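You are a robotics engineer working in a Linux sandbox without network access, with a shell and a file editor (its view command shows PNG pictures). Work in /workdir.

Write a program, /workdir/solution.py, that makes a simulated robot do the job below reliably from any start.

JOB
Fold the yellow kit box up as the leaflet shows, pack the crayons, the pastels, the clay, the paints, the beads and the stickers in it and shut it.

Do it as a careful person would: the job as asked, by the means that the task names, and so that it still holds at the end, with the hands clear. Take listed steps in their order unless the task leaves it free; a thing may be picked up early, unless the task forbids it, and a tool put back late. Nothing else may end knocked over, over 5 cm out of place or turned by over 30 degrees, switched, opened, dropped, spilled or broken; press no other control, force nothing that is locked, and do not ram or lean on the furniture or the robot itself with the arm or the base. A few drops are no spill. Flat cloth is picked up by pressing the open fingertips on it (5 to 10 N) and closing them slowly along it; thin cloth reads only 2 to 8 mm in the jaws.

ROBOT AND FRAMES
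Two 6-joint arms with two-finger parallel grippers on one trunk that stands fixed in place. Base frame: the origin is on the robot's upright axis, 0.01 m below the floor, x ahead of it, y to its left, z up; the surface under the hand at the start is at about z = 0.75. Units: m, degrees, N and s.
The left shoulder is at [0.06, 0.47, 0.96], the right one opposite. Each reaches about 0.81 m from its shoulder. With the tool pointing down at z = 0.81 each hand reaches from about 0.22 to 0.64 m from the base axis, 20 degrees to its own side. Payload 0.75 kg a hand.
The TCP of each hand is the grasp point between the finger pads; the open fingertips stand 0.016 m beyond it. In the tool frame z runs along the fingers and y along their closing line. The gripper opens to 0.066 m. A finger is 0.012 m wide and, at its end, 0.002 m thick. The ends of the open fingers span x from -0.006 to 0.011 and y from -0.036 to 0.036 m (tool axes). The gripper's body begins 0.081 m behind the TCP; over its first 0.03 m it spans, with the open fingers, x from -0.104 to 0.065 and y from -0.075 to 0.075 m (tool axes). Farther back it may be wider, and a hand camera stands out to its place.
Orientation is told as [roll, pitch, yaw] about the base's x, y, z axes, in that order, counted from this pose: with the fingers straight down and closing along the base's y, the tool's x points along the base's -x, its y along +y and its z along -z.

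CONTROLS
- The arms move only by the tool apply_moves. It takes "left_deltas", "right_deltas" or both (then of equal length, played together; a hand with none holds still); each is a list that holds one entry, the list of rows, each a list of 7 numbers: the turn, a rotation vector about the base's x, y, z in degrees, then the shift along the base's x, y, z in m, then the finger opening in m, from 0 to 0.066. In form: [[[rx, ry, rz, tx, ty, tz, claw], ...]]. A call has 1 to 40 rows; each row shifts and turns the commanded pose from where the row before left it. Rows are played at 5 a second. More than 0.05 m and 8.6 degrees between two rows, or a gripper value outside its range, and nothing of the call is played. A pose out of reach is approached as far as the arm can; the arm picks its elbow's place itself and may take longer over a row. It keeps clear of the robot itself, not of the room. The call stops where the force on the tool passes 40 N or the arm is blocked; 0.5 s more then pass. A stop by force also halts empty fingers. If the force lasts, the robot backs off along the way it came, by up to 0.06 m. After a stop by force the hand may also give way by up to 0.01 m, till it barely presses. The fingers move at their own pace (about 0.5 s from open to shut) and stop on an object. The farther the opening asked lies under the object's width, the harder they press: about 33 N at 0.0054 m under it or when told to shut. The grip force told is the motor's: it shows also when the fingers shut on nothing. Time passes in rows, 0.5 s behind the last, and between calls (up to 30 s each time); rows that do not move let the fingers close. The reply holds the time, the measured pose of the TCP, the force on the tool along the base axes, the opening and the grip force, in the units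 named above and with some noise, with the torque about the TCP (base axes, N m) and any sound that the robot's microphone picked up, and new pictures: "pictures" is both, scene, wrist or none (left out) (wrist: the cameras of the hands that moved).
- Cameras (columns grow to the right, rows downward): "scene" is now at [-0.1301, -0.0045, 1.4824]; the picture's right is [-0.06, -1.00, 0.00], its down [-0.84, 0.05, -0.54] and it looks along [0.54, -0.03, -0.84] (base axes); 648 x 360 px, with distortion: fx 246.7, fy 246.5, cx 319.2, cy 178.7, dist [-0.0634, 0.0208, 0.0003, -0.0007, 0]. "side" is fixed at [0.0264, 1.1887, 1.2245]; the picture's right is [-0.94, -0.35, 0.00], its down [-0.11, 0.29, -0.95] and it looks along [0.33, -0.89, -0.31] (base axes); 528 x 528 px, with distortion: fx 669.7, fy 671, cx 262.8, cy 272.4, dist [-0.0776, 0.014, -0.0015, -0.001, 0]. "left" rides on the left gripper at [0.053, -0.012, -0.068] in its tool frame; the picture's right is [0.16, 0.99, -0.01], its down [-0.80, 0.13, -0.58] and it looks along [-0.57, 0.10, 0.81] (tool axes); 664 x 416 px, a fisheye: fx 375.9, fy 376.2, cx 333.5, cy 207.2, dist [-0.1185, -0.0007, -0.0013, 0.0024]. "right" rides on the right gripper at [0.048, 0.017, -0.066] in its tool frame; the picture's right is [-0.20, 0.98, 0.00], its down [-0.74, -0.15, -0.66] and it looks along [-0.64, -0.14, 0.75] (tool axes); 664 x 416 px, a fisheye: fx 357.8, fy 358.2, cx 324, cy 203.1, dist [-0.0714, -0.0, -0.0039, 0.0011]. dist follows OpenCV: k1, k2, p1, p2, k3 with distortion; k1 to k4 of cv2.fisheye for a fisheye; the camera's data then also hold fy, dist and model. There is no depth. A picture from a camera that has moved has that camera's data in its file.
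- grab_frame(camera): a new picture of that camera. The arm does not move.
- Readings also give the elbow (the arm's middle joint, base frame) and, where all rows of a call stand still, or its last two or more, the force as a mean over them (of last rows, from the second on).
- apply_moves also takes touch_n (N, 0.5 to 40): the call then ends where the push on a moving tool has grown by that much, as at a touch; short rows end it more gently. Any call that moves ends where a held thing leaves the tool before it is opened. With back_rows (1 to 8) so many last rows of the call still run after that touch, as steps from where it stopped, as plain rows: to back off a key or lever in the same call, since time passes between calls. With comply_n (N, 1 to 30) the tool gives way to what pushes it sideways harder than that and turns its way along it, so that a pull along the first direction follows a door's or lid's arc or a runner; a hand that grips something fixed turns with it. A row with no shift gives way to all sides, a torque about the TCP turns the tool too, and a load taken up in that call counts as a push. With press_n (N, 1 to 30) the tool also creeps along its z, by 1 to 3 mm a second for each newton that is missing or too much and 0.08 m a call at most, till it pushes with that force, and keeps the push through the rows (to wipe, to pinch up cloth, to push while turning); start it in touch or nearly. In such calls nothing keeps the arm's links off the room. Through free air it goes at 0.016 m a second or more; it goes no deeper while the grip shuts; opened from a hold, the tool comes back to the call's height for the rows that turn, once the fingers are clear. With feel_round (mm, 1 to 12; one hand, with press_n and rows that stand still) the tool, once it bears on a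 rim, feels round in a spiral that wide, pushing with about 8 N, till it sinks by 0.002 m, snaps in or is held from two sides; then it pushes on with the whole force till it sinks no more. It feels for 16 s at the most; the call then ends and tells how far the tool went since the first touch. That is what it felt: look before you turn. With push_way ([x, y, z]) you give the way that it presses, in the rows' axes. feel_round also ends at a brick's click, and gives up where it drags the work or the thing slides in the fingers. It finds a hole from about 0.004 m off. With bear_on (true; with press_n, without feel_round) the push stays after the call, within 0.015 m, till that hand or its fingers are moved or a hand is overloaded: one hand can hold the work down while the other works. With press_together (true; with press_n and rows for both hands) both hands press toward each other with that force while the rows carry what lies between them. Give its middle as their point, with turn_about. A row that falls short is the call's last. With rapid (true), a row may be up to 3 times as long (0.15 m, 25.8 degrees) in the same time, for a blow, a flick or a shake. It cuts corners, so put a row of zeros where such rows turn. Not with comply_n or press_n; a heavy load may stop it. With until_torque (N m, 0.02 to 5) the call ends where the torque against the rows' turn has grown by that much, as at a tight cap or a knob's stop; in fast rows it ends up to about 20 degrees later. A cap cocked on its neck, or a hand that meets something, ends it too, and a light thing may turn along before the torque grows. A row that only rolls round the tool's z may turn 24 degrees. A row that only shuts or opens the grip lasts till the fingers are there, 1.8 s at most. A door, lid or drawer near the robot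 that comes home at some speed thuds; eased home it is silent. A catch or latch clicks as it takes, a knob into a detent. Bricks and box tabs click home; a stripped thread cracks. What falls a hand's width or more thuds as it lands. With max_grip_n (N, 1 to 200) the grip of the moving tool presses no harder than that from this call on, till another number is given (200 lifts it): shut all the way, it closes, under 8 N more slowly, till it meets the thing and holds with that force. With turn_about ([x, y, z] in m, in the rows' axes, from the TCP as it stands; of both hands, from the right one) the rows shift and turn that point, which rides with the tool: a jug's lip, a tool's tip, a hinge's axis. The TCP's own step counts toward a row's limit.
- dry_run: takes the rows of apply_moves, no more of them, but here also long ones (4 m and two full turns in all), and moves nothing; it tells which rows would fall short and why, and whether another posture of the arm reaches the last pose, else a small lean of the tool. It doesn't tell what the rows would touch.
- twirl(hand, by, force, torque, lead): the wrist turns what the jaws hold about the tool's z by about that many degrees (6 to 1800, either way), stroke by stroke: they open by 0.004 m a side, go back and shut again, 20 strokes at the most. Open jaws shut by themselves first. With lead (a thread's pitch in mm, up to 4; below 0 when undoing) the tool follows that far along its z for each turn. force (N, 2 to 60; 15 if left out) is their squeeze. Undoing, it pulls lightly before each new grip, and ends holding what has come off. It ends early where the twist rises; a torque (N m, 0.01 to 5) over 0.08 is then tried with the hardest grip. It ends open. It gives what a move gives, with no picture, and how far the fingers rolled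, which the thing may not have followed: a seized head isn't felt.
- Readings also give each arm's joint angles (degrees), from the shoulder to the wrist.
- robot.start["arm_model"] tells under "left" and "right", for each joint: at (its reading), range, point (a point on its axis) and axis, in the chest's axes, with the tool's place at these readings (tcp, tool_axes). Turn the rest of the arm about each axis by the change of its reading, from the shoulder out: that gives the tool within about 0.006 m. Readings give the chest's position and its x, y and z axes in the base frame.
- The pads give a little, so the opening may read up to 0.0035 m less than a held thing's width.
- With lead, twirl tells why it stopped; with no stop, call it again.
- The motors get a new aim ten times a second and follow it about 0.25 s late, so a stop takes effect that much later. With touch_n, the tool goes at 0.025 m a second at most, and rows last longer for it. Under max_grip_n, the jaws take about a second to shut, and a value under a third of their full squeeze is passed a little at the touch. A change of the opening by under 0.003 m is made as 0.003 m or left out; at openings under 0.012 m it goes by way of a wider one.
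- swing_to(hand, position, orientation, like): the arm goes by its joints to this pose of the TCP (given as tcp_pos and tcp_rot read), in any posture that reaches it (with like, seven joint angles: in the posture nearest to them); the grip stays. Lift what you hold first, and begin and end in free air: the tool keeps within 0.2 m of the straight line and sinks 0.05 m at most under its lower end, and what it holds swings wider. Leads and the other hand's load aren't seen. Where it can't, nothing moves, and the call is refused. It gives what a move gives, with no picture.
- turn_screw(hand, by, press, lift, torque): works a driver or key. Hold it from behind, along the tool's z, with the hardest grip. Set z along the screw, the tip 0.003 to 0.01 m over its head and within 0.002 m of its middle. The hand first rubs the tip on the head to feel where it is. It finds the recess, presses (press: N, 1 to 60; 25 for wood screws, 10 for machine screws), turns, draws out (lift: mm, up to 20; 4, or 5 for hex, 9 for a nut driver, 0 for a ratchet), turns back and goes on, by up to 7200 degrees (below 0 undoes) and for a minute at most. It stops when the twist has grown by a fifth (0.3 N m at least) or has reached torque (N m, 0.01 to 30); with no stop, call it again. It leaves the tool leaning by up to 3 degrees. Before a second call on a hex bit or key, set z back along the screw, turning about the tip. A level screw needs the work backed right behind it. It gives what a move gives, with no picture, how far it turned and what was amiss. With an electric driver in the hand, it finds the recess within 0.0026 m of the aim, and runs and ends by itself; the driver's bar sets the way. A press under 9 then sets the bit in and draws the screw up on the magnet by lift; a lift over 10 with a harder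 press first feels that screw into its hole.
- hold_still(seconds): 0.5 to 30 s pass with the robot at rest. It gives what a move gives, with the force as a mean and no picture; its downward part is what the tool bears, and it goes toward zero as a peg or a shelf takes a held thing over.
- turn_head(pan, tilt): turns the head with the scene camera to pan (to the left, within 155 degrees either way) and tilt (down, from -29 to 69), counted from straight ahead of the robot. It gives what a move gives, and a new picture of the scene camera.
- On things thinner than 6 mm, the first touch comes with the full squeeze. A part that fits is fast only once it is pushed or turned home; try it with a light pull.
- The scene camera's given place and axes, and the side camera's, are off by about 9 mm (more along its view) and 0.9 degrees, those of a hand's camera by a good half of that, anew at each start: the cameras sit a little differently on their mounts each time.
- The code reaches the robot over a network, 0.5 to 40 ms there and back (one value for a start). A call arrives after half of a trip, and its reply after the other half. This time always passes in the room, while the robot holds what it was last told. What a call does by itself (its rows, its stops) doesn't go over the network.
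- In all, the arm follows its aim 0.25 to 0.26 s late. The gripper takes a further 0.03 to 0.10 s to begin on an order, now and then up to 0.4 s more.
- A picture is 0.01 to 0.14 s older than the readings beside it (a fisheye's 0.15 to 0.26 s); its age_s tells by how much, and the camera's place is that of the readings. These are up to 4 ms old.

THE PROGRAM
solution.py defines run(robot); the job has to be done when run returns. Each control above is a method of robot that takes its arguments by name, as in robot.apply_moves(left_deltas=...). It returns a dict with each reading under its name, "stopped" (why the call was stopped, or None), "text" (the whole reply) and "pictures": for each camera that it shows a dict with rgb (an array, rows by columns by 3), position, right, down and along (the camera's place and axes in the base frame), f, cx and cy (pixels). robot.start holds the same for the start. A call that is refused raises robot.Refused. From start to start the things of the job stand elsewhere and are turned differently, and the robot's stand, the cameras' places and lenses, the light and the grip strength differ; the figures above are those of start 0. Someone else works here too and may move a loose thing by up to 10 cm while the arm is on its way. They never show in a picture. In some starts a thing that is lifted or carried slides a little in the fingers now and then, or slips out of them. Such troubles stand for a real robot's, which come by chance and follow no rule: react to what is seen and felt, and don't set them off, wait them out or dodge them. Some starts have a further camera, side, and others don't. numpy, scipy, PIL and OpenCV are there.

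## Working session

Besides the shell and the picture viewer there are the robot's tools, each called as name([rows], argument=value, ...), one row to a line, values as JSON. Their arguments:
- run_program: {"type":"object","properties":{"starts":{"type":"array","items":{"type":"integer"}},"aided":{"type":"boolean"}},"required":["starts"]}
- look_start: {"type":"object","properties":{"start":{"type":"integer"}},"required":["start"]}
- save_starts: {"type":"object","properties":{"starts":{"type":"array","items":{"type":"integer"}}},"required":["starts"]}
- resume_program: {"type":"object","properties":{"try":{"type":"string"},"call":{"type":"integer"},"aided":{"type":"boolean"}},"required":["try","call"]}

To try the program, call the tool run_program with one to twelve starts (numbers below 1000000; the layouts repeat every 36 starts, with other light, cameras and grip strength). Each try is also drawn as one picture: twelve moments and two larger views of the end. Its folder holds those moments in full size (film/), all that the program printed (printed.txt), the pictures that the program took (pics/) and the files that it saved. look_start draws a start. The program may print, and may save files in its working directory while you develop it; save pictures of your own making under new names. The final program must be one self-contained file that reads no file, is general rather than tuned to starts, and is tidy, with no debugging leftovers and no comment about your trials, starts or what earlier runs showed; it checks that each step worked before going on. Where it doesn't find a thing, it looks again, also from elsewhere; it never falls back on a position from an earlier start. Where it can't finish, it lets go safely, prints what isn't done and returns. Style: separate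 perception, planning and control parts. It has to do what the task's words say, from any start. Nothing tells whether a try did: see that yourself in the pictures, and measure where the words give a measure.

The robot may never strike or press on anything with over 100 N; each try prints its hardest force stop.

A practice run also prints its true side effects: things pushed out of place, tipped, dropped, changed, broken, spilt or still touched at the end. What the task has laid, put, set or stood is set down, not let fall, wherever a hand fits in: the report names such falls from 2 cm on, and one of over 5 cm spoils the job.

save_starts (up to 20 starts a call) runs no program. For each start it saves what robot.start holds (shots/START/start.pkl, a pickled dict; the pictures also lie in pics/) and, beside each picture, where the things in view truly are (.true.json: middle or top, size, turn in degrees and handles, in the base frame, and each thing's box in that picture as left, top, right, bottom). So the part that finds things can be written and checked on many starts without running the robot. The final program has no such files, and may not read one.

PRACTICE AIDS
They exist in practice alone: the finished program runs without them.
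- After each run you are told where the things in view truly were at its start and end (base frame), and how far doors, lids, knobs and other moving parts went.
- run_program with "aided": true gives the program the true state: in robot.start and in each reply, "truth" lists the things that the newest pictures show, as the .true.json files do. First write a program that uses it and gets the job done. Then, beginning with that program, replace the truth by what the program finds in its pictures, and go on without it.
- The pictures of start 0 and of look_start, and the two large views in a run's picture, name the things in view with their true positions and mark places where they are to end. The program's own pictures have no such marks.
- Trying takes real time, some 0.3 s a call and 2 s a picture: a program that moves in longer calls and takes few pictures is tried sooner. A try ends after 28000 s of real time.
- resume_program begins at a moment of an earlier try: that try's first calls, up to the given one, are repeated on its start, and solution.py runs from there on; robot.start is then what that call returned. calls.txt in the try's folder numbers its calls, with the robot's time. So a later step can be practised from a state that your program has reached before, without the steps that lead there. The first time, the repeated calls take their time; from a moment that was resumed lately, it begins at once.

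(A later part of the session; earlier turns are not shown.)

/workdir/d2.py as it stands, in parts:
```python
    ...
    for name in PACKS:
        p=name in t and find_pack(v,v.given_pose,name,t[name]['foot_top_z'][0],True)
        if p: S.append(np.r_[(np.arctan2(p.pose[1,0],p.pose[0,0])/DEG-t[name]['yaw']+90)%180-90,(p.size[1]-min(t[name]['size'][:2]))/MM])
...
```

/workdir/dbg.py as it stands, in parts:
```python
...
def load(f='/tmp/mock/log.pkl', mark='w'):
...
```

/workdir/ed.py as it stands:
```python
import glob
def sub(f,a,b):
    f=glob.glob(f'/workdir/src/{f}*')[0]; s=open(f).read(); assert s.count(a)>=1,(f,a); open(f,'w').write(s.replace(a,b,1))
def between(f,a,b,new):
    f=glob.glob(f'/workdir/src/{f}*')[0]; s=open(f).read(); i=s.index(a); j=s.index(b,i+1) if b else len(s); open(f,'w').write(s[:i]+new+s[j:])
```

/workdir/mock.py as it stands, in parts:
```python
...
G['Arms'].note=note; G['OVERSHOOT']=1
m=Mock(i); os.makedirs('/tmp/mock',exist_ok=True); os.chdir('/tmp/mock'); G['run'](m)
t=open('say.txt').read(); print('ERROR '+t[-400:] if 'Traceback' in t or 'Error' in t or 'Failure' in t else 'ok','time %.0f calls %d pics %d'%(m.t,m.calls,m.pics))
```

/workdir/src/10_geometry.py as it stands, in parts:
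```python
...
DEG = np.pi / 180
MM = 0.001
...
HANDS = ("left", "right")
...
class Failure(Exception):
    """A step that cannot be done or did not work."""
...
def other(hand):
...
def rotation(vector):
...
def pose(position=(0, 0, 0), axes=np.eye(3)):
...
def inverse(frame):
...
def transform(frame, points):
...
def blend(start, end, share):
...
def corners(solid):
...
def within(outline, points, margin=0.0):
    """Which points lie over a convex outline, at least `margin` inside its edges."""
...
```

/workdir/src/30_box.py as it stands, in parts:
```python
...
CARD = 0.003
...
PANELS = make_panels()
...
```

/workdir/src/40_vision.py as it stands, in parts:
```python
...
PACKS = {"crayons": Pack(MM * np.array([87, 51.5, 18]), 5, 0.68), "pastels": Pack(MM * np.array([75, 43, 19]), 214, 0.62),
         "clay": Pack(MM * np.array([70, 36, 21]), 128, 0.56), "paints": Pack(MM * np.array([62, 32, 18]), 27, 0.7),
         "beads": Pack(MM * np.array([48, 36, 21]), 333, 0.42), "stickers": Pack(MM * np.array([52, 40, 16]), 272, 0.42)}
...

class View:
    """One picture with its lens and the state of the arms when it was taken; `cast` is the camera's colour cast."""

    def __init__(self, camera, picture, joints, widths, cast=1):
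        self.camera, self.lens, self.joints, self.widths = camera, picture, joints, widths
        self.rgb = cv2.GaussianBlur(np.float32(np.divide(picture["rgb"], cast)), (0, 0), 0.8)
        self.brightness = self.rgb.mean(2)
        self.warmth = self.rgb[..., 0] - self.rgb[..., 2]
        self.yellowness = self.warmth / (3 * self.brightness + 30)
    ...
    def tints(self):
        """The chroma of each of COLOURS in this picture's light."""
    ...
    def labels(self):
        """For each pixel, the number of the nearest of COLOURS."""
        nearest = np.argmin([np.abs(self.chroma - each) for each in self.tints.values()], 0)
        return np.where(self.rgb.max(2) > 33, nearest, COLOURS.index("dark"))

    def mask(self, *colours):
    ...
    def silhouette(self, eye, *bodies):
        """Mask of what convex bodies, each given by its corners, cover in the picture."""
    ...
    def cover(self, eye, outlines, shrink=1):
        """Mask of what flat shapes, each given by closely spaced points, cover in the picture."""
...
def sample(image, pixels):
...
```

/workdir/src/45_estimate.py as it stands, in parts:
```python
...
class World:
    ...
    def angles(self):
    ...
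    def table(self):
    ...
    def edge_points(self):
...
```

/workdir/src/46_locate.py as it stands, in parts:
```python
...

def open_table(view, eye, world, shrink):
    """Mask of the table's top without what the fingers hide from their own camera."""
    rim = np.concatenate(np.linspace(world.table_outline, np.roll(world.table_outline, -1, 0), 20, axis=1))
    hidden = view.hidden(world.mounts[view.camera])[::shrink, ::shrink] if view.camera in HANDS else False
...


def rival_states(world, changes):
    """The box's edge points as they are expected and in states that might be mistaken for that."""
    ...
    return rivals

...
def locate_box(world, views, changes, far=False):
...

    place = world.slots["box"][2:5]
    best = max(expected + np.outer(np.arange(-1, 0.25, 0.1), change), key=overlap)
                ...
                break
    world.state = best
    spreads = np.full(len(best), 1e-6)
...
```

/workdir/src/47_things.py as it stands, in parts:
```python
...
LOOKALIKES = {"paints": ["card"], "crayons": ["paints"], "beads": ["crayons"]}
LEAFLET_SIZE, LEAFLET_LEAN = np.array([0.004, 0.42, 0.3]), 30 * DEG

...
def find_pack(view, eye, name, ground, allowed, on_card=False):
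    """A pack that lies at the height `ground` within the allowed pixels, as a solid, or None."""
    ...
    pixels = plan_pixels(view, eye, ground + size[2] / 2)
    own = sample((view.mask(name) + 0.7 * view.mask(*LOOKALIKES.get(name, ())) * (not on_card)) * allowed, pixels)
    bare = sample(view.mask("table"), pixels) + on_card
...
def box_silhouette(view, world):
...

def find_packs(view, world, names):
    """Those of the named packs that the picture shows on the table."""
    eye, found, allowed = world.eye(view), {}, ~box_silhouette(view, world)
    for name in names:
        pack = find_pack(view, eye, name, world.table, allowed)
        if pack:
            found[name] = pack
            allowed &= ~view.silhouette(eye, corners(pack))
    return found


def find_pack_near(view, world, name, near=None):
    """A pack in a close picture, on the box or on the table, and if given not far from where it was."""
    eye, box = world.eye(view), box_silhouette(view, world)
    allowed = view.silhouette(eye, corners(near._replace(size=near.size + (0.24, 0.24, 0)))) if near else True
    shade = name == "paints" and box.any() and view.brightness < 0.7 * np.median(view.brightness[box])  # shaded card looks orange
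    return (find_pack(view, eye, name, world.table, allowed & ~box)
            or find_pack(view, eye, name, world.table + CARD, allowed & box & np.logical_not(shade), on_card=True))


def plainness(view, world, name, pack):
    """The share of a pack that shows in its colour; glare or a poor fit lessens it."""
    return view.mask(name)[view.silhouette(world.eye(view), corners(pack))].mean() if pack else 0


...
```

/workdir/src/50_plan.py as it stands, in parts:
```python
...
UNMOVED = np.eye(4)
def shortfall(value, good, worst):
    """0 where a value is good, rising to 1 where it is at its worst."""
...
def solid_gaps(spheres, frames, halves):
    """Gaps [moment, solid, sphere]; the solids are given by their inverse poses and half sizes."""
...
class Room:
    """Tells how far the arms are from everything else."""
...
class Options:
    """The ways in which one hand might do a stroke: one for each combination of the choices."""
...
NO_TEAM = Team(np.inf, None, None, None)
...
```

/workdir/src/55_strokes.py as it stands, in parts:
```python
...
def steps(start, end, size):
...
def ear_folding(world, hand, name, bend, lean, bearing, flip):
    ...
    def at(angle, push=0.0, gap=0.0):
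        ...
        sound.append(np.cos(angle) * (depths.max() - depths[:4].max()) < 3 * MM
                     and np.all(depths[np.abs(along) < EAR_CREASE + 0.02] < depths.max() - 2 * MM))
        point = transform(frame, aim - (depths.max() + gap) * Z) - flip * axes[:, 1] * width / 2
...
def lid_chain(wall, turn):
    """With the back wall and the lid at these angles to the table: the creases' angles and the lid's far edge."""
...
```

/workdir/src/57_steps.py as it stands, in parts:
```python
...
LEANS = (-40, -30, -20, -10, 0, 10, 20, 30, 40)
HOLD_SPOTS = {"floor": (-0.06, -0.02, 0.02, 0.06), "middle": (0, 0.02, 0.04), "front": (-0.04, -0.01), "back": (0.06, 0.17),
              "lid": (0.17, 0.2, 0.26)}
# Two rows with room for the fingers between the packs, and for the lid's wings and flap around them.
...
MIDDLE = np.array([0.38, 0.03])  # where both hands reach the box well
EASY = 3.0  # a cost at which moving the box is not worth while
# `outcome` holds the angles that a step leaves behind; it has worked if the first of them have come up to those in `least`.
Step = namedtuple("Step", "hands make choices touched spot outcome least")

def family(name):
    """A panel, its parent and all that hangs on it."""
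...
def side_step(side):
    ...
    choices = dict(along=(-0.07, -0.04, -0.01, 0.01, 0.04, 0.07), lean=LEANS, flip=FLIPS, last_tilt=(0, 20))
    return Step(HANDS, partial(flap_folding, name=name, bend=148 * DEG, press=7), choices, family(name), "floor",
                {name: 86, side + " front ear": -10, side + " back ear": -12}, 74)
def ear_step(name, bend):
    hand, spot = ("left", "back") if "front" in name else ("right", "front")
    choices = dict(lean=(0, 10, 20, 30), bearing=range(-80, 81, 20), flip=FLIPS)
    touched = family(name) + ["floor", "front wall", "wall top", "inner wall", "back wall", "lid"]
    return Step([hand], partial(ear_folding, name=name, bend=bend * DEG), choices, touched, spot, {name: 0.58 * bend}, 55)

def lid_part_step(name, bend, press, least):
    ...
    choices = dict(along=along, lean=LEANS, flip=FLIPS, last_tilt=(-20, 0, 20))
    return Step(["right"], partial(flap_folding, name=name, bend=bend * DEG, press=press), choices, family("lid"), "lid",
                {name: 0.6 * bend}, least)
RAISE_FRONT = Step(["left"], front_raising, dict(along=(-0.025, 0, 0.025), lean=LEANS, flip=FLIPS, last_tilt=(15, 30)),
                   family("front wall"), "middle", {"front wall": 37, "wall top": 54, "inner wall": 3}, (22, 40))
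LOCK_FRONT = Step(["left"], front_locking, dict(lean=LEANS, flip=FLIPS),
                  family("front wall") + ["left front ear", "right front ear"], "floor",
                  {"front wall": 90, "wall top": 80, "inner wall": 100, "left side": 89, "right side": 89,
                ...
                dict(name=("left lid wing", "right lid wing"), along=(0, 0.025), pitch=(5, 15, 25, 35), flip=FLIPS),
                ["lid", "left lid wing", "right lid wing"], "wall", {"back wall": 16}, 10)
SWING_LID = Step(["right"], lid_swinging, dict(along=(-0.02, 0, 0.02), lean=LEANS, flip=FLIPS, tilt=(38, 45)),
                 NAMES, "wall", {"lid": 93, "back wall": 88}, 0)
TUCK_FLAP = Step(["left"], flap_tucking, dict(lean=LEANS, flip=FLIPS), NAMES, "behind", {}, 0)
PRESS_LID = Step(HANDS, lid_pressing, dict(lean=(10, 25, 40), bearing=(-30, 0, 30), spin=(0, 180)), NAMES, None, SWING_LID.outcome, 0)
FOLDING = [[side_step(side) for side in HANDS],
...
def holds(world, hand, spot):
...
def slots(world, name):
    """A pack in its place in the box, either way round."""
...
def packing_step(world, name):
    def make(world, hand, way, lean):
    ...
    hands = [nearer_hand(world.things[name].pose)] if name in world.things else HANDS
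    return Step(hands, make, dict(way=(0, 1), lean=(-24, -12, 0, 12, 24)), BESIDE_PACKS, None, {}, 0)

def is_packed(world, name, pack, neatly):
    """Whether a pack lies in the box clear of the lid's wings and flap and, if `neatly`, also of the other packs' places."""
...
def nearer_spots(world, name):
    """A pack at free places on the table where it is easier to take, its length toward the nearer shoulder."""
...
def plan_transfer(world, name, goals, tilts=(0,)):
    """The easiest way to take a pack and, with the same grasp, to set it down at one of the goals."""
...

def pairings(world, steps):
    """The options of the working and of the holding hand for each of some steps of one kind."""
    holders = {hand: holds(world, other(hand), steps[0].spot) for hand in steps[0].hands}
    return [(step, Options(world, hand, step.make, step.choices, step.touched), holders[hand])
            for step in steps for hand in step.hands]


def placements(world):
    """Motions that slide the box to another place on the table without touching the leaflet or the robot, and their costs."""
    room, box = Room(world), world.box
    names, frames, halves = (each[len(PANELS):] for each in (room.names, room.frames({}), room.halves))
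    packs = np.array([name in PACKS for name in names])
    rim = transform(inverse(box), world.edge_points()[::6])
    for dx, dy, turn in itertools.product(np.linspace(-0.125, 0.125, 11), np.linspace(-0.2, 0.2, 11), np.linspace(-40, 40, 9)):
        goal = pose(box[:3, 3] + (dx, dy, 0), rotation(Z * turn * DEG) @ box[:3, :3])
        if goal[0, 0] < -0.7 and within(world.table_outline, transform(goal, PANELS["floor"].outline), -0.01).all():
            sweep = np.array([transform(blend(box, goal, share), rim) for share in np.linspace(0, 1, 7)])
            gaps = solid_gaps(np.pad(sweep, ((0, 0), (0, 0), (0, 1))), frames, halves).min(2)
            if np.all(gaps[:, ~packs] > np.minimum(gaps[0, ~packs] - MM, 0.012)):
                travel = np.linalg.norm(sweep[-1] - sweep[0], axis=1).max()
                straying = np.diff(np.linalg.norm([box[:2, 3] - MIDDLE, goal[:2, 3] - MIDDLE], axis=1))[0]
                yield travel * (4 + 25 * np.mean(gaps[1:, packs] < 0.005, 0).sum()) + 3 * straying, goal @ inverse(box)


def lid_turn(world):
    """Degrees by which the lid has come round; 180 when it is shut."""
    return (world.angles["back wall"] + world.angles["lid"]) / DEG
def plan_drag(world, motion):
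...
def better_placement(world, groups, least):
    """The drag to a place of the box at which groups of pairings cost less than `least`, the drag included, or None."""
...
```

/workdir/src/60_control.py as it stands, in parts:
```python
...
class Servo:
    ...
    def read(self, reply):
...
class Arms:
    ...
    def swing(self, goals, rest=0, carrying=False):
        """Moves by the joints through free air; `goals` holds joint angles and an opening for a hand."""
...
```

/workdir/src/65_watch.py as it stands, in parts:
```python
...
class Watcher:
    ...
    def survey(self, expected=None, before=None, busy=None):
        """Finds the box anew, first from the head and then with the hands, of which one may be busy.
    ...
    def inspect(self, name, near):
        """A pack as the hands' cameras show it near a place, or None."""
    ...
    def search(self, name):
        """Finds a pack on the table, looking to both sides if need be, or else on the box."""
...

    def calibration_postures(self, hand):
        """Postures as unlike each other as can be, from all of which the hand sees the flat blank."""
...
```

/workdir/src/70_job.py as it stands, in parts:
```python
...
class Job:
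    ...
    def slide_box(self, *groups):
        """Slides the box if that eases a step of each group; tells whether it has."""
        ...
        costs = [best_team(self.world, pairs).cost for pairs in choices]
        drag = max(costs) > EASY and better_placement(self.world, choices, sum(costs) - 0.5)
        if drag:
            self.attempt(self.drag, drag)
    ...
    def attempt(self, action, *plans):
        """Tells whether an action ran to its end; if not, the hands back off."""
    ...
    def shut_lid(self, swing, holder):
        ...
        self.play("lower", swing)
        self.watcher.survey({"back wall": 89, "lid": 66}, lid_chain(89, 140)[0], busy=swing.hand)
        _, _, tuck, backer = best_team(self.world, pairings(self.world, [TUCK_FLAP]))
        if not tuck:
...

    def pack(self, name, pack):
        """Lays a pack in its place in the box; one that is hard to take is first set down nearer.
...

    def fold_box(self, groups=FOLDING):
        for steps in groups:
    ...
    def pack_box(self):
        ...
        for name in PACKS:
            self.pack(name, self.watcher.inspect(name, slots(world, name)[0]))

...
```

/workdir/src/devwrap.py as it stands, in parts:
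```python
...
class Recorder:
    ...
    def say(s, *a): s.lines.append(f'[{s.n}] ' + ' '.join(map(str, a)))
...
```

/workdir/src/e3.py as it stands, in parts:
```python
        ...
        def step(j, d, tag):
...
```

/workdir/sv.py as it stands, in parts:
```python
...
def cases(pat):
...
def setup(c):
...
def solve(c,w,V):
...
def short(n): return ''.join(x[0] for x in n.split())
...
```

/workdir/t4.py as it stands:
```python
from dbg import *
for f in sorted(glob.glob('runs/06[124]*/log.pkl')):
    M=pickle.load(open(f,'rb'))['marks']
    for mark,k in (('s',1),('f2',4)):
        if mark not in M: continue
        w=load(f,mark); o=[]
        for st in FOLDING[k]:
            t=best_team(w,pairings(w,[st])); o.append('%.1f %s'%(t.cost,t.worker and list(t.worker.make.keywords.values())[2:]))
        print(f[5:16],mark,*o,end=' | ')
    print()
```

```bash
cd /workdir && python3 - <<'EOF'
from ed import *
sub('57','''else ("right", "front")''','''else ("right", "wall")''')
sub('57',''' "front": (-0.04, -0.01), "back": (0.06, 0.17),
              "lid": (0.17, 0.2, 0.26)}''',''' "back": (0.06, 0.17), "lid": (0.17, 0.2, 0.26)}''')
EOF
python3 t4.py; cp src/55_strokes.py /tmp/55.py; sed -i 's/< EAR_CREASE + 0.02\]/< EAR_CREASE - 0.02]/' src/55_strokes.py; python3 t4.py | cut -c1-60; cp /tmp/55.py src/55_strokes.py
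```

```text
061_start0/ s 1.6 [30, -60, 1] 1.5 [10, 80, -1] | 061_start0/ f2 1.9 [30, 20, -1] 2.3 [30, 40, 1] | 
061_start11 s inf None 0.3 [0, -80, 1] | 061_start11 f2 1.8 [10, 0, -1] inf None | 
061_start21 s inf None 0.3 [0, -80, 1] | 
061_start3/ s 0.4 [20, -20, 1] 0.3 [10, 20, -1] | 061_start3/ f2 inf None 1.3 [30, 80, -1] | 
061_start4/ s 0.3 [10, 0, 1] inf None | 061_start4/ f2 1.3 [20, 40, -1] 1.8 [30, 60, -1] | 

062_start2/ s 0.2 [0, -80, 1] 0.5 [0, -80, -1] | 062_start2/ f2 inf None 3.6 [30, 40, 1] | 
062_start22 s 0.6 [0, -80, 1] 0.4 [0, -80, -1] | 
062_start32 s 0.3 [10, -20, 1] inf None | 062_start32 f2 2.1 [30, 40, -1] 2.1 [30, 60, 1] | 

062_start47 s inf None 0.3 [0, -80, 1] | 062_start47 f2 inf None inf None | 
062_start57 s inf None 0.3 [0, -80, 1] | 
064_start57 f2 2.0 [20, 0, -1] 3.6 [30, 20, 1] | 
061_start0/ s 1.6 [30, -60, 1] 1.5 [20, 80, -1] | 061_start0
061_start11 s inf None 0.3 [0, -80, 1] | 061_start11 f2 1.8 
061_start21 s inf None 0.3 [0, -80, 1] | 
061_start3/ s 0.4 [20, -20, 1] 0.3 [10, 20, -1] | 061_start3
061_start4/ s 0.3 [10, 0, 1] inf None | 061_start4/ f2 1.3 [

062_start2/ s 0.2 [0, -80, 1] 0.5 [0, -80, -1] | 062_start2/
062_start22 s 0.6 [0, -80, 1] 0.4 [0, -80, -1] | 
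062_start32 s 0.3 [10, -20, 1] inf None | 062_start32 f2 2.1

062_start47 s inf None 0.3 [0, -80, 1] | 062_start47 f2 inf 
062_start57 s inf None 0.3 [0, -80, 1] | 
064_start57 f2 2.0 [20, 0, -1] 3.6 [30, 20, 1] | 
```

```bash
cd /workdir && python3 - <<'EOF'
from ed import *
import re
f='src/57_steps.py'; s=open(f).read()
s=s.replace('"hands make choices touched spot outcome least"','"hands make choices touched spots outcome least"')
s=s.replace('family(name), "floor",','family(name), ["floor"],').replace('''hand, spot = ("left", "back") if "front" in name else ("right", "wall")''','''hand, spots = ("left", ["back"]) if "front" in name else ("right", ["front", "wall"])''')
s=s.replace('choices, touched, spot, {name','choices, touched, spots, {name').replace('family("lid"), "lid",','family("lid"), ["lid"],').replace('family("front wall"), "middle",','family("front wall"), ["middle"],')
s=s.replace('"right front ear"], "floor",','"right front ear"], ["floor"],').replace('"right lid wing"], "wall",','"right lid wing"], ["wall"],').replace('NAMES, "wall",','NAMES, ["wall"],').replace('NAMES, "behind",','NAMES, ["behind"],').replace('NAMES, None, SWING','NAMES, [None], SWING').replace('BESIDE_PACKS, None, {}','BESIDE_PACKS, [None], {}')
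s=s.replace(''' "back": (0.06, 0.17), "lid": (0.17, 0.2, 0.26)}''',''' "front": (-0.04, -0.01), "back": (0.06, 0.17),
              "lid": (0.17, 0.2, 0.26)}''')
s=s.replace("# `outcome` holds the angles that a step leaves behind; it has worked if the first of them have come up to those in `least`.","# `spots` are where the other hand may hold the box. `outcome` holds the angles that a step leaves behind;\n# it has worked if the first of them have come up to those in `least`.")
open(f,'w').write(s)
between('57','def pairings','def placements','''def pairings(world, steps):
    """The options of the working and of the holding hand for each of some steps of one kind."""
    holders = {hand: [holds(world, other(hand), spot) for spot in steps[0].spots] for hand in steps[0].hands}
    workers = [(step, Options(world, hand, step.make, step.choices, step.touched)) for step in steps for hand in step.hands]
    return [(step, working, holding) for step, working in workers for holding in holders[working.hand]]


''')
between('57','def placements','def lid_turn','''def placements(world):
    """Motions that slide the box to another place on the table without touching the leaflet or the robot, and their costs."""
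    room, box = Room(world), world.box
    names, frames, halves = (each[len(PANELS):] for each in (room.names, room.frames({}), room.halves))
    packs = np.array([name in PACKS for name in names])
    rim = transform(inverse(box), world.edge_points()[::6])
    for dx, dy, turn in itertools.product(np.linspace(-0.125, 0.125, 11), np.linspace(-0.2, 0.2, 11), np.linspace(-40, 40, 9)):
        goal = pose(box[:3, 3] + (dx, dy, 0), rotation(Z * turn * DEG) @ box[:3, :3])
        if goal[0, 0] < -0.7 and within(world.table_outline, transform(goal, PANELS["floor"].outline), -0.01).all():
            sweep = np.array([transform(blend(box, goal, share), rim) for share in np.linspace(0, 1, 7)])
            gaps = solid_gaps(np.pad(sweep, ((0, 0), (0, 0), (0, 1))), frames, halves).min(2)
            if np.all(gaps[:, ~packs] > np.minimum(gaps[0, ~packs] - MM, 0.012)):
                travel = np.linalg.norm(sweep[-1] - sweep[0], axis=1).max()
                straying = np.diff(np.linalg.norm([box[:2, 3] - MIDDLE, goal[:2, 3] - MIDDLE], axis=1))[0]
                crowding = np.diff(shortfall(gaps[[0, -1]][:, packs], 0.035, 0).sum(1))[0]
                yield travel * (4 + 25 * np.mean(gaps[1:, packs] < 0.005, 0).sum()) + 3 * straying + crowding, goal @ inverse(box)


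''')
open('src/57_steps.py','a').write('''def plan_room(world, name):
    """The drag that takes the box away from a pack that lies too close to it, or None."""
    def room(motion):
        return min(cdist(transform(motion, rim), corners(world.things[name])).min(), 0.06)

    rim = world.edge_points()[::3]
    places = sorted(((cost - 40 * room(motion), motion) for cost, motion in placements(world)
                     if room(motion) > room(UNMOVED) + 0.01), key=lambda entry: entry[0])
    return next(filter(None, (plan_drag(world, motion) for _, motion in places[:40])), None)


''')
# colours
sub('40','''        nearest = np.argmin([np.abs(self.chroma - each) for each in self.tints.values()], 0)''','''        nearest = np.argmin([np.abs(muted(self.chroma) - muted(each)) for each in self.tints.values()], 0)''')
sub('40','''class View:''','''def muted(chroma):
    """Strong colours differ by their hue alone; their saturation changes with the gloss."""
    return chroma / np.maximum(np.abs(chroma) / 0.62, 1)


class View:''')
sub('47','''    own = sample((view.mask(name) + 0.7 * view.mask(*LOOKALIKES.get(name, ())) * (not on_card)) * allowed, pixels)''','''    lookalikes = [colour for colour in LOOKALIKES.get(name, ()) if colour != "card" or not on_card]
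    own = sample((view.mask(name) + 0.7 * view.mask(*lookalikes)) * allowed, pixels)''')
between('47','def find_packs','def plainness','''def find_packs(view, world, names):
    """Those of the named packs that the picture shows on the table."""
    eye, found = world.eye(view), {}
    allowed = open_table(view, eye, world, 1, ABOVE_PACKS) & ~box_silhouette(view, world)
    for name in names:
        pack = find_pack(view, eye, name, world.table, allowed)
        if pack:
            found[name] = pack
            allowed &= ~view.silhouette(eye, corners(pack))
    return found


def find_pack_near(view, world, name, near=None):
    """A pack in a close picture, on the box or on the table, and if given not far from where it was."""
    eye, box, value = world.eye(view), box_silhouette(view, world), view.rgb.max(2)
    allowed = open_table(view, eye, world, 1, ABOVE_PACKS) | box
    if near:
        allowed &= view.silhouette(eye, corners(near._replace(size=near.size + (0.24, 0.24, 0))))
    shaded_card = box.any() and (view.mask("paints") > 0) & (value < 0.7 * np.median(value[box]))
    return (find_pack(view, eye, name, world.table, allowed & ~box)
            or find_pack(view, eye, name, world.table + CARD, allowed & box & ~shaded_card, on_card=True))


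''')
sub('47','LEAFLET_SIZE,','ABOVE_PACKS = 0.025\nLEAFLET_SIZE,')
between('46','def open_table','def rival','''def open_table(view, eye, world, shrink, height=0):
    """Mask of the table, taken higher by `height`, without what the fingers hide from their own camera."""
    rim = np.concatenate(np.linspace(world.table_outline, np.roll(world.table_outline, -1, 0), 20, axis=1))
    hidden = view.hidden(world.mounts[view.camera])[::shrink, ::shrink] if view.camera in HANDS else False
    return view.cover(eye, [rim, rim + height * Z], shrink) > hidden


''')
between('46','    place = world.slots["box"][2:5]','    world.state = best','''    def climb(state, sizes):
        for size in MM * np.array(sizes):
            for _ in range(12):
                start, state = state, max([state, *(state + size * strides), *(state - size * strides)], key=overlap)
                if state is start:
                    break
        return state

    place, units = world.slots["box"][2:5], np.eye(len(expected))
    strides = np.r_[units[place] * [[5], [1], [1]], [8 * change]]
    best = max(expected + np.outer(np.arange(-1, 0.25, 0.1), change), key=overlap)
    if far:
        best = max((climb(guess, (32, 16, 8)) for guess in np.unique([best, expected, expected - change], axis=0)), key=overlap)
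    for slot in np.flatnonzero(np.abs(change) > 20 * DEG):
        best = max(best + np.outer(np.arange(-0.3, 0.25, 0.1), change * units[slot]), key=overlap)
    best = climb(best, (4, 2))
''')
EOF
cat > t5.py <<'EOF'
from sv import *
E=[];t=time.time()
for c in cases(sys.argv[1]):
    w,V=setup(c); ag=solve(c,w,V); B,A,ex=c['true']; D=inverse(B)@w.box; e=np.array([D[0,3]/MM,D[1,3]/MM,D[1,0]/DEG]); E.append(e)
    bad={short(k):(round(w.angles[k]/DEG),round(A[k]/DEG)) for k in ex or () if k in A and abs(A[k]-w.angles[k])>8*DEG}
    if bad or np.abs(e).max()>3: print(c['run'],c['n'],e.round(1),bad,ag)
E=np.array(E); print(len(E),np.median(np.abs(E),0),(time.time()-t)/len(E))
EOF
python3 t5.py '062*'; python3 pk.py '059*' '06*' | sed 's/[a-z]* 0\.[6-9][0-9]; //g'
```

```text
062_start2 196 [ 0.1  0.1 -0.2] {'wt': (71, 82)} [204, 226]
062_start2 611 [ 1.1 -0.4  0. ] {'bw': (12, 3)} [200, 67]
062_start2 625 [21.5 26.4 17.4] {'bw': (91, 4)} [32]
062_start2 645 [ 2.6 13.7  0.2] {'l': (-10, 14), 'bw': (19, 1)} [40, 172]
062_start2 657 [  9.7 192.3  18.8] {'l': (84, 14), 'bw': (87, 1)} [29, 4]
062_start2 669 [  8.6 188.4  17.4] {'l': (86, 14), 'bw': (88, 1)} [26, 1]
062_start2 681 [  7.8 195.5  16.1] {'l': (85, 14), 'bw': (88, 1)} [17, 2]
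062_start2 691 [  8.  195.2  16.2] {'l': (85, 14), 'bw': (88, 1)} [18, 2]
062_start2 702 [  8.7 188.1  17. ] {'l': (85, 14), 'bw': (88, 1)} [27, 3]
062_start22 194 [ 2.1  0.4 -0. ] {'wt': (17, 27), 'iw': (10, 1)} [139, 144]
062_start22 210 [ 2.1  1.9 -0.3] {'wt': (37, 29), 'iw': (8, 17)} [234, 188]
062_start22 256 [ 1.9  1.2 -0.1] {'iw': (55, 77)} [168, 214]
062_start22 294 [ 1.8 -0.  -0.2] {'wt': (38, 26), 'iw': (62, 78)} [221, 183]
062_start32 187 [0.8 3.3 0.1] {} [207, 146]
062_start32 211 [-0.6 -0.   0. ] {'wt': (69, 79), 'iw': (89, 100)} [183, 181]
062_start32 253 [-0.1  1.  -0.5] {'lbe': (88, 76)} [213, 155]
062_start47 193 [ 0.4 -0.5  0. ] {'wt': (51, 79), 'iw': (112, 100)} [154, 199]
062_start47 211 [ 0.1 -1.1 -0.3] {'lbe': (91, 76)} [205, 157]
062_start57 334 [1.6 1.  0.1] {'iw': (64, 73)} [269, 213]
062_start57 352 [0.9 1.4 0.2] {'iw': (63, 72)} [184, 238]
86 [0.951  0.8058 0.253 ] 0.412609011627907
059_start9 286 crayons [-4.6105  1.2331  0.3755 -0.5597]
059_start9 355 clay [ 5.8723  7.6094  4.4175 -2.2317]
pai 0.14; sti 0.46; 061_start3 506 stickers [ 5.8244 -1.4653  3.9805 -2.308 ]
sti 0.48; 061_start3 511 stickers [ 5.8281 -1.9691  3.6613 -2.4251]
sti 0.50; 061_start3 516 stickers [ 5.764  -2.0961  3.953  -2.5117]
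sti 0.44; 061_start3 521 stickers [ 5.3776 -1.1856  1.43   -1.5355]
sti 0.51; 061_start3 526 stickers [ 5.329  -1.2961  1.788  -2.0279]
sti 0.50; 061_start3 531 stickers [ 5.5865 -1.9404  4.3909 -2.3559]
sti 0.46; 061_start3 536 stickers [ 5.4914 -0.8527  0.2227 -1.177 ]
sti 0.50; 061_start3 541 stickers [ 5.9635 -2.3636  4.6724 -2.1241]
cra 0.00; 061_start4 393 crayons None
cra 0.00; 061_start4 398 crayons None
cra 0.00; 061_start4 403 crayons None
cra 0.00; 061_start4 408 crayons None
cra 0.00; 061_start4 413 crayons None
cra 0.00; 061_start4 418 crayons None
cra 0.00; 061_start4 423 crayons None
cra 0.00; 061_start4 428 crayons None
cra 0.00; 062_start32 404 crayons None
cra 0.00; 062_start32 417 crayons None
cra 0.00; 062_start32 429 crayons None
cra 0.00; 062_start32 440 crayons None
cra 0.00; 062_start32 451 crayons None
cra 0.00; 062_start32 465 crayons None
cra 0.00; 062_start32 476 crayons None
cra 0.00; 062_start32 488 crayons None
cra 0.00; 062_start32 500 crayons None
cra 0.00; 062_start32 512 crayons None
```

```bash
cd /workdir && python3 - <<'EOF'
import json,glob,collections
C=collections.Counter()
for f in glob.glob('shots/*/pics/000_scene.true.json'):
    for t in json.load(open(f))['things']:
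        if not t['name'].startswith('yellow'): C[t['name'],t.get('tilt'),round(t['foot_top_z'][1]-t['foot_top_z'][0],2)]+=1
print(C)
from ed import *
between('70','    def pack(self, name, pack)','    def fold_box','''    def plan_packing(self, name):
        """The way to bring a pack into the box or else nearer to it. Where there is none, the box makes room."""
        world = self.world
        team = plan_transfer(world, name, slots(world, name))
        if team is NO_TEAM and not self.slide_box([packing_step(world, name)]):
            team = plan_transfer(world, name, list(nearer_spots(world, name)), tilts=(-24, -12, 0, 12, 24))
            if team is NO_TEAM:
                self.slide(plan_room(world, name))
        return team

    def pack(self, name, pack):
        """Lays a pack, last seen as `pack`, in its place. One that has fallen into the box is laid down anew."""
        world, watcher, laid = self.world, self.watcher, True
        for tries in range(9):
            if pack and laid and is_packed(world, name, pack, neatly=tries < 4):
                watcher.packed.add(name)
                world.things.pop(name, None)
                return
            watcher.packed.discard(name)
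            take = None
            if pack:
                world.things[name] = pack
                _, _, take, put = self.plan_packing(name)
            laid = not take or self.attempt(self.transfer, take, put)
            pack = watcher.recheck(name, put.make.keywords["pack"]) if take and laid else watcher.search(name)
        raise Failure(f"the {name} cannot be brought into the box")

''')
sub('70','self.pack(name, self.watcher.inspect(name, slots(world, name)[0]))','self.pack(name, self.watcher.recheck(name, slots(world, name)[0]))')
sub('70','''        drag = max(costs) > EASY and better_placement(self.world, choices, sum(costs) - 0.5)
        if drag:''','''        return self.slide(max(costs) > EASY and better_placement(self.world, choices, sum(costs) - 0.5))

    def slide(self, drag):
        if drag:''')
sub('70','''        self.watcher.survey({"back wall": 89, "lid": 66}, lid_chain(89, 140)[0], busy=swing.hand)
''','''        self.watcher.survey({"back wall": 89, "lid": 66}, self.world.angles, busy=swing.hand)
        if lid_turn(self.world) < 130:
            raise Failure("the lid has slipped from the fingers")
''')
sub('65','''    def calibration_postures''','''    def recheck(self, name, laid):
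        """Finds a pack that has been laid down. One that shows nowhere is too like the card, and lies as it was laid."""
        return self.inspect(name, laid) or self.search(name) or laid

    def calibration_postures''')
EOF
cat > t6.py <<'EOF'
from sv import *
for c in cases('06*'):
    if not c['survey'][3]: continue
    s=list(c['survey']); s[2]={'back wall':14*DEG,'lid':0}; c['survey']=s
    w,V=setup(c); ag=solve(c,w,V); B,A,ex=c['true']; D=inverse(B)@w.box
    print(c['run'],c['n'],np.array([D[0,3]/MM,D[1,3]/MM,D[1,0]/DEG]),{short(k):(round(w.angles[k]/DEG),A.get(k,0)/DEG) for k in ex},ag)
EOF
python3 t6.py; sed -i "s/^SPY = .*/SPY = ('nip', 'hold')/; s/^UNTIL = .*/UNTIL = ''/" src/e7.py; python3 build.py e7.py; cat > mockall.sh <<'EOF'
# mockall.sh starts...
for i in "$@"; do echo $i; done | xargs -P2 -I{} sh -c 'echo {} $(python3 mock.py {} 2>&1 | tail -2 | tr "\n" " " | cut -c1-200) drags $(grep -c "plan dragging" /tmp/mock{}/say.txt) moves $(grep -c "plan handling" /tmp/mock{}/say.txt) fails $(grep -c FAILED /tmp/mock{}/say.txt)'
EOF
sed -i "s#os.makedirs('/tmp/mock',exist_ok=True); os.chdir('/tmp/mock')#os.makedirs(f'/tmp/mock{i}',exist_ok=True); os.chdir(f'/tmp/mock{i}')#" mock.py; timeout 570 sh mockall.sh 41 57 2 5 14 20 32 30 4 22
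```

```text
Counter({('crayons', 0, 0.02): 60, ('pastels', 0, 0.02): 60, ('clay', 0, 0.02): 60, ('paints', 0, 0.02): 60, ('beads', 0, 0.02): 60, ('stickers', 0, 0.02): 60})
061_start0 647 [-0.4098  0.0125  0.3375] {'bw': (91, 90.5), 'l': (72, 71.2)} [234]
062_start2 625 [ 0.3958 -0.3112  0.0174] {'bw': (39, 3.7), 'l': (16, 0.0)} [160]
41 ok time 1530 calls 642 pics 112 drags 4 moves 6 fails 0
57 ok time 1753 calls 712 pics 125 drags 6 moves 7 fails 0
5 ok time 1601 calls 642 pics 112 drags 4 moves 6 fails 0
2 ok time 1599 calls 666 pics 116 drags 6 moves 6 fails 0
14 ok time 1627 calls 688 pics 116 drags 4 moves 8 fails 0
20 ok time 1591 calls 667 pics 115 drags 4 moves 7 fails 0
30 ok time 1706 calls 690 pics 122 drags 6 moves 6 fails 0
32 ok time 1661 calls 668 pics 115 drags 4 moves 7 fails 0
4 ok time 1623 calls 668 pics 115 drags 4 moves 7 fails 0
22 ok time 1805 calls 742 pics 126 drags 8 moves 8 fails 0
```

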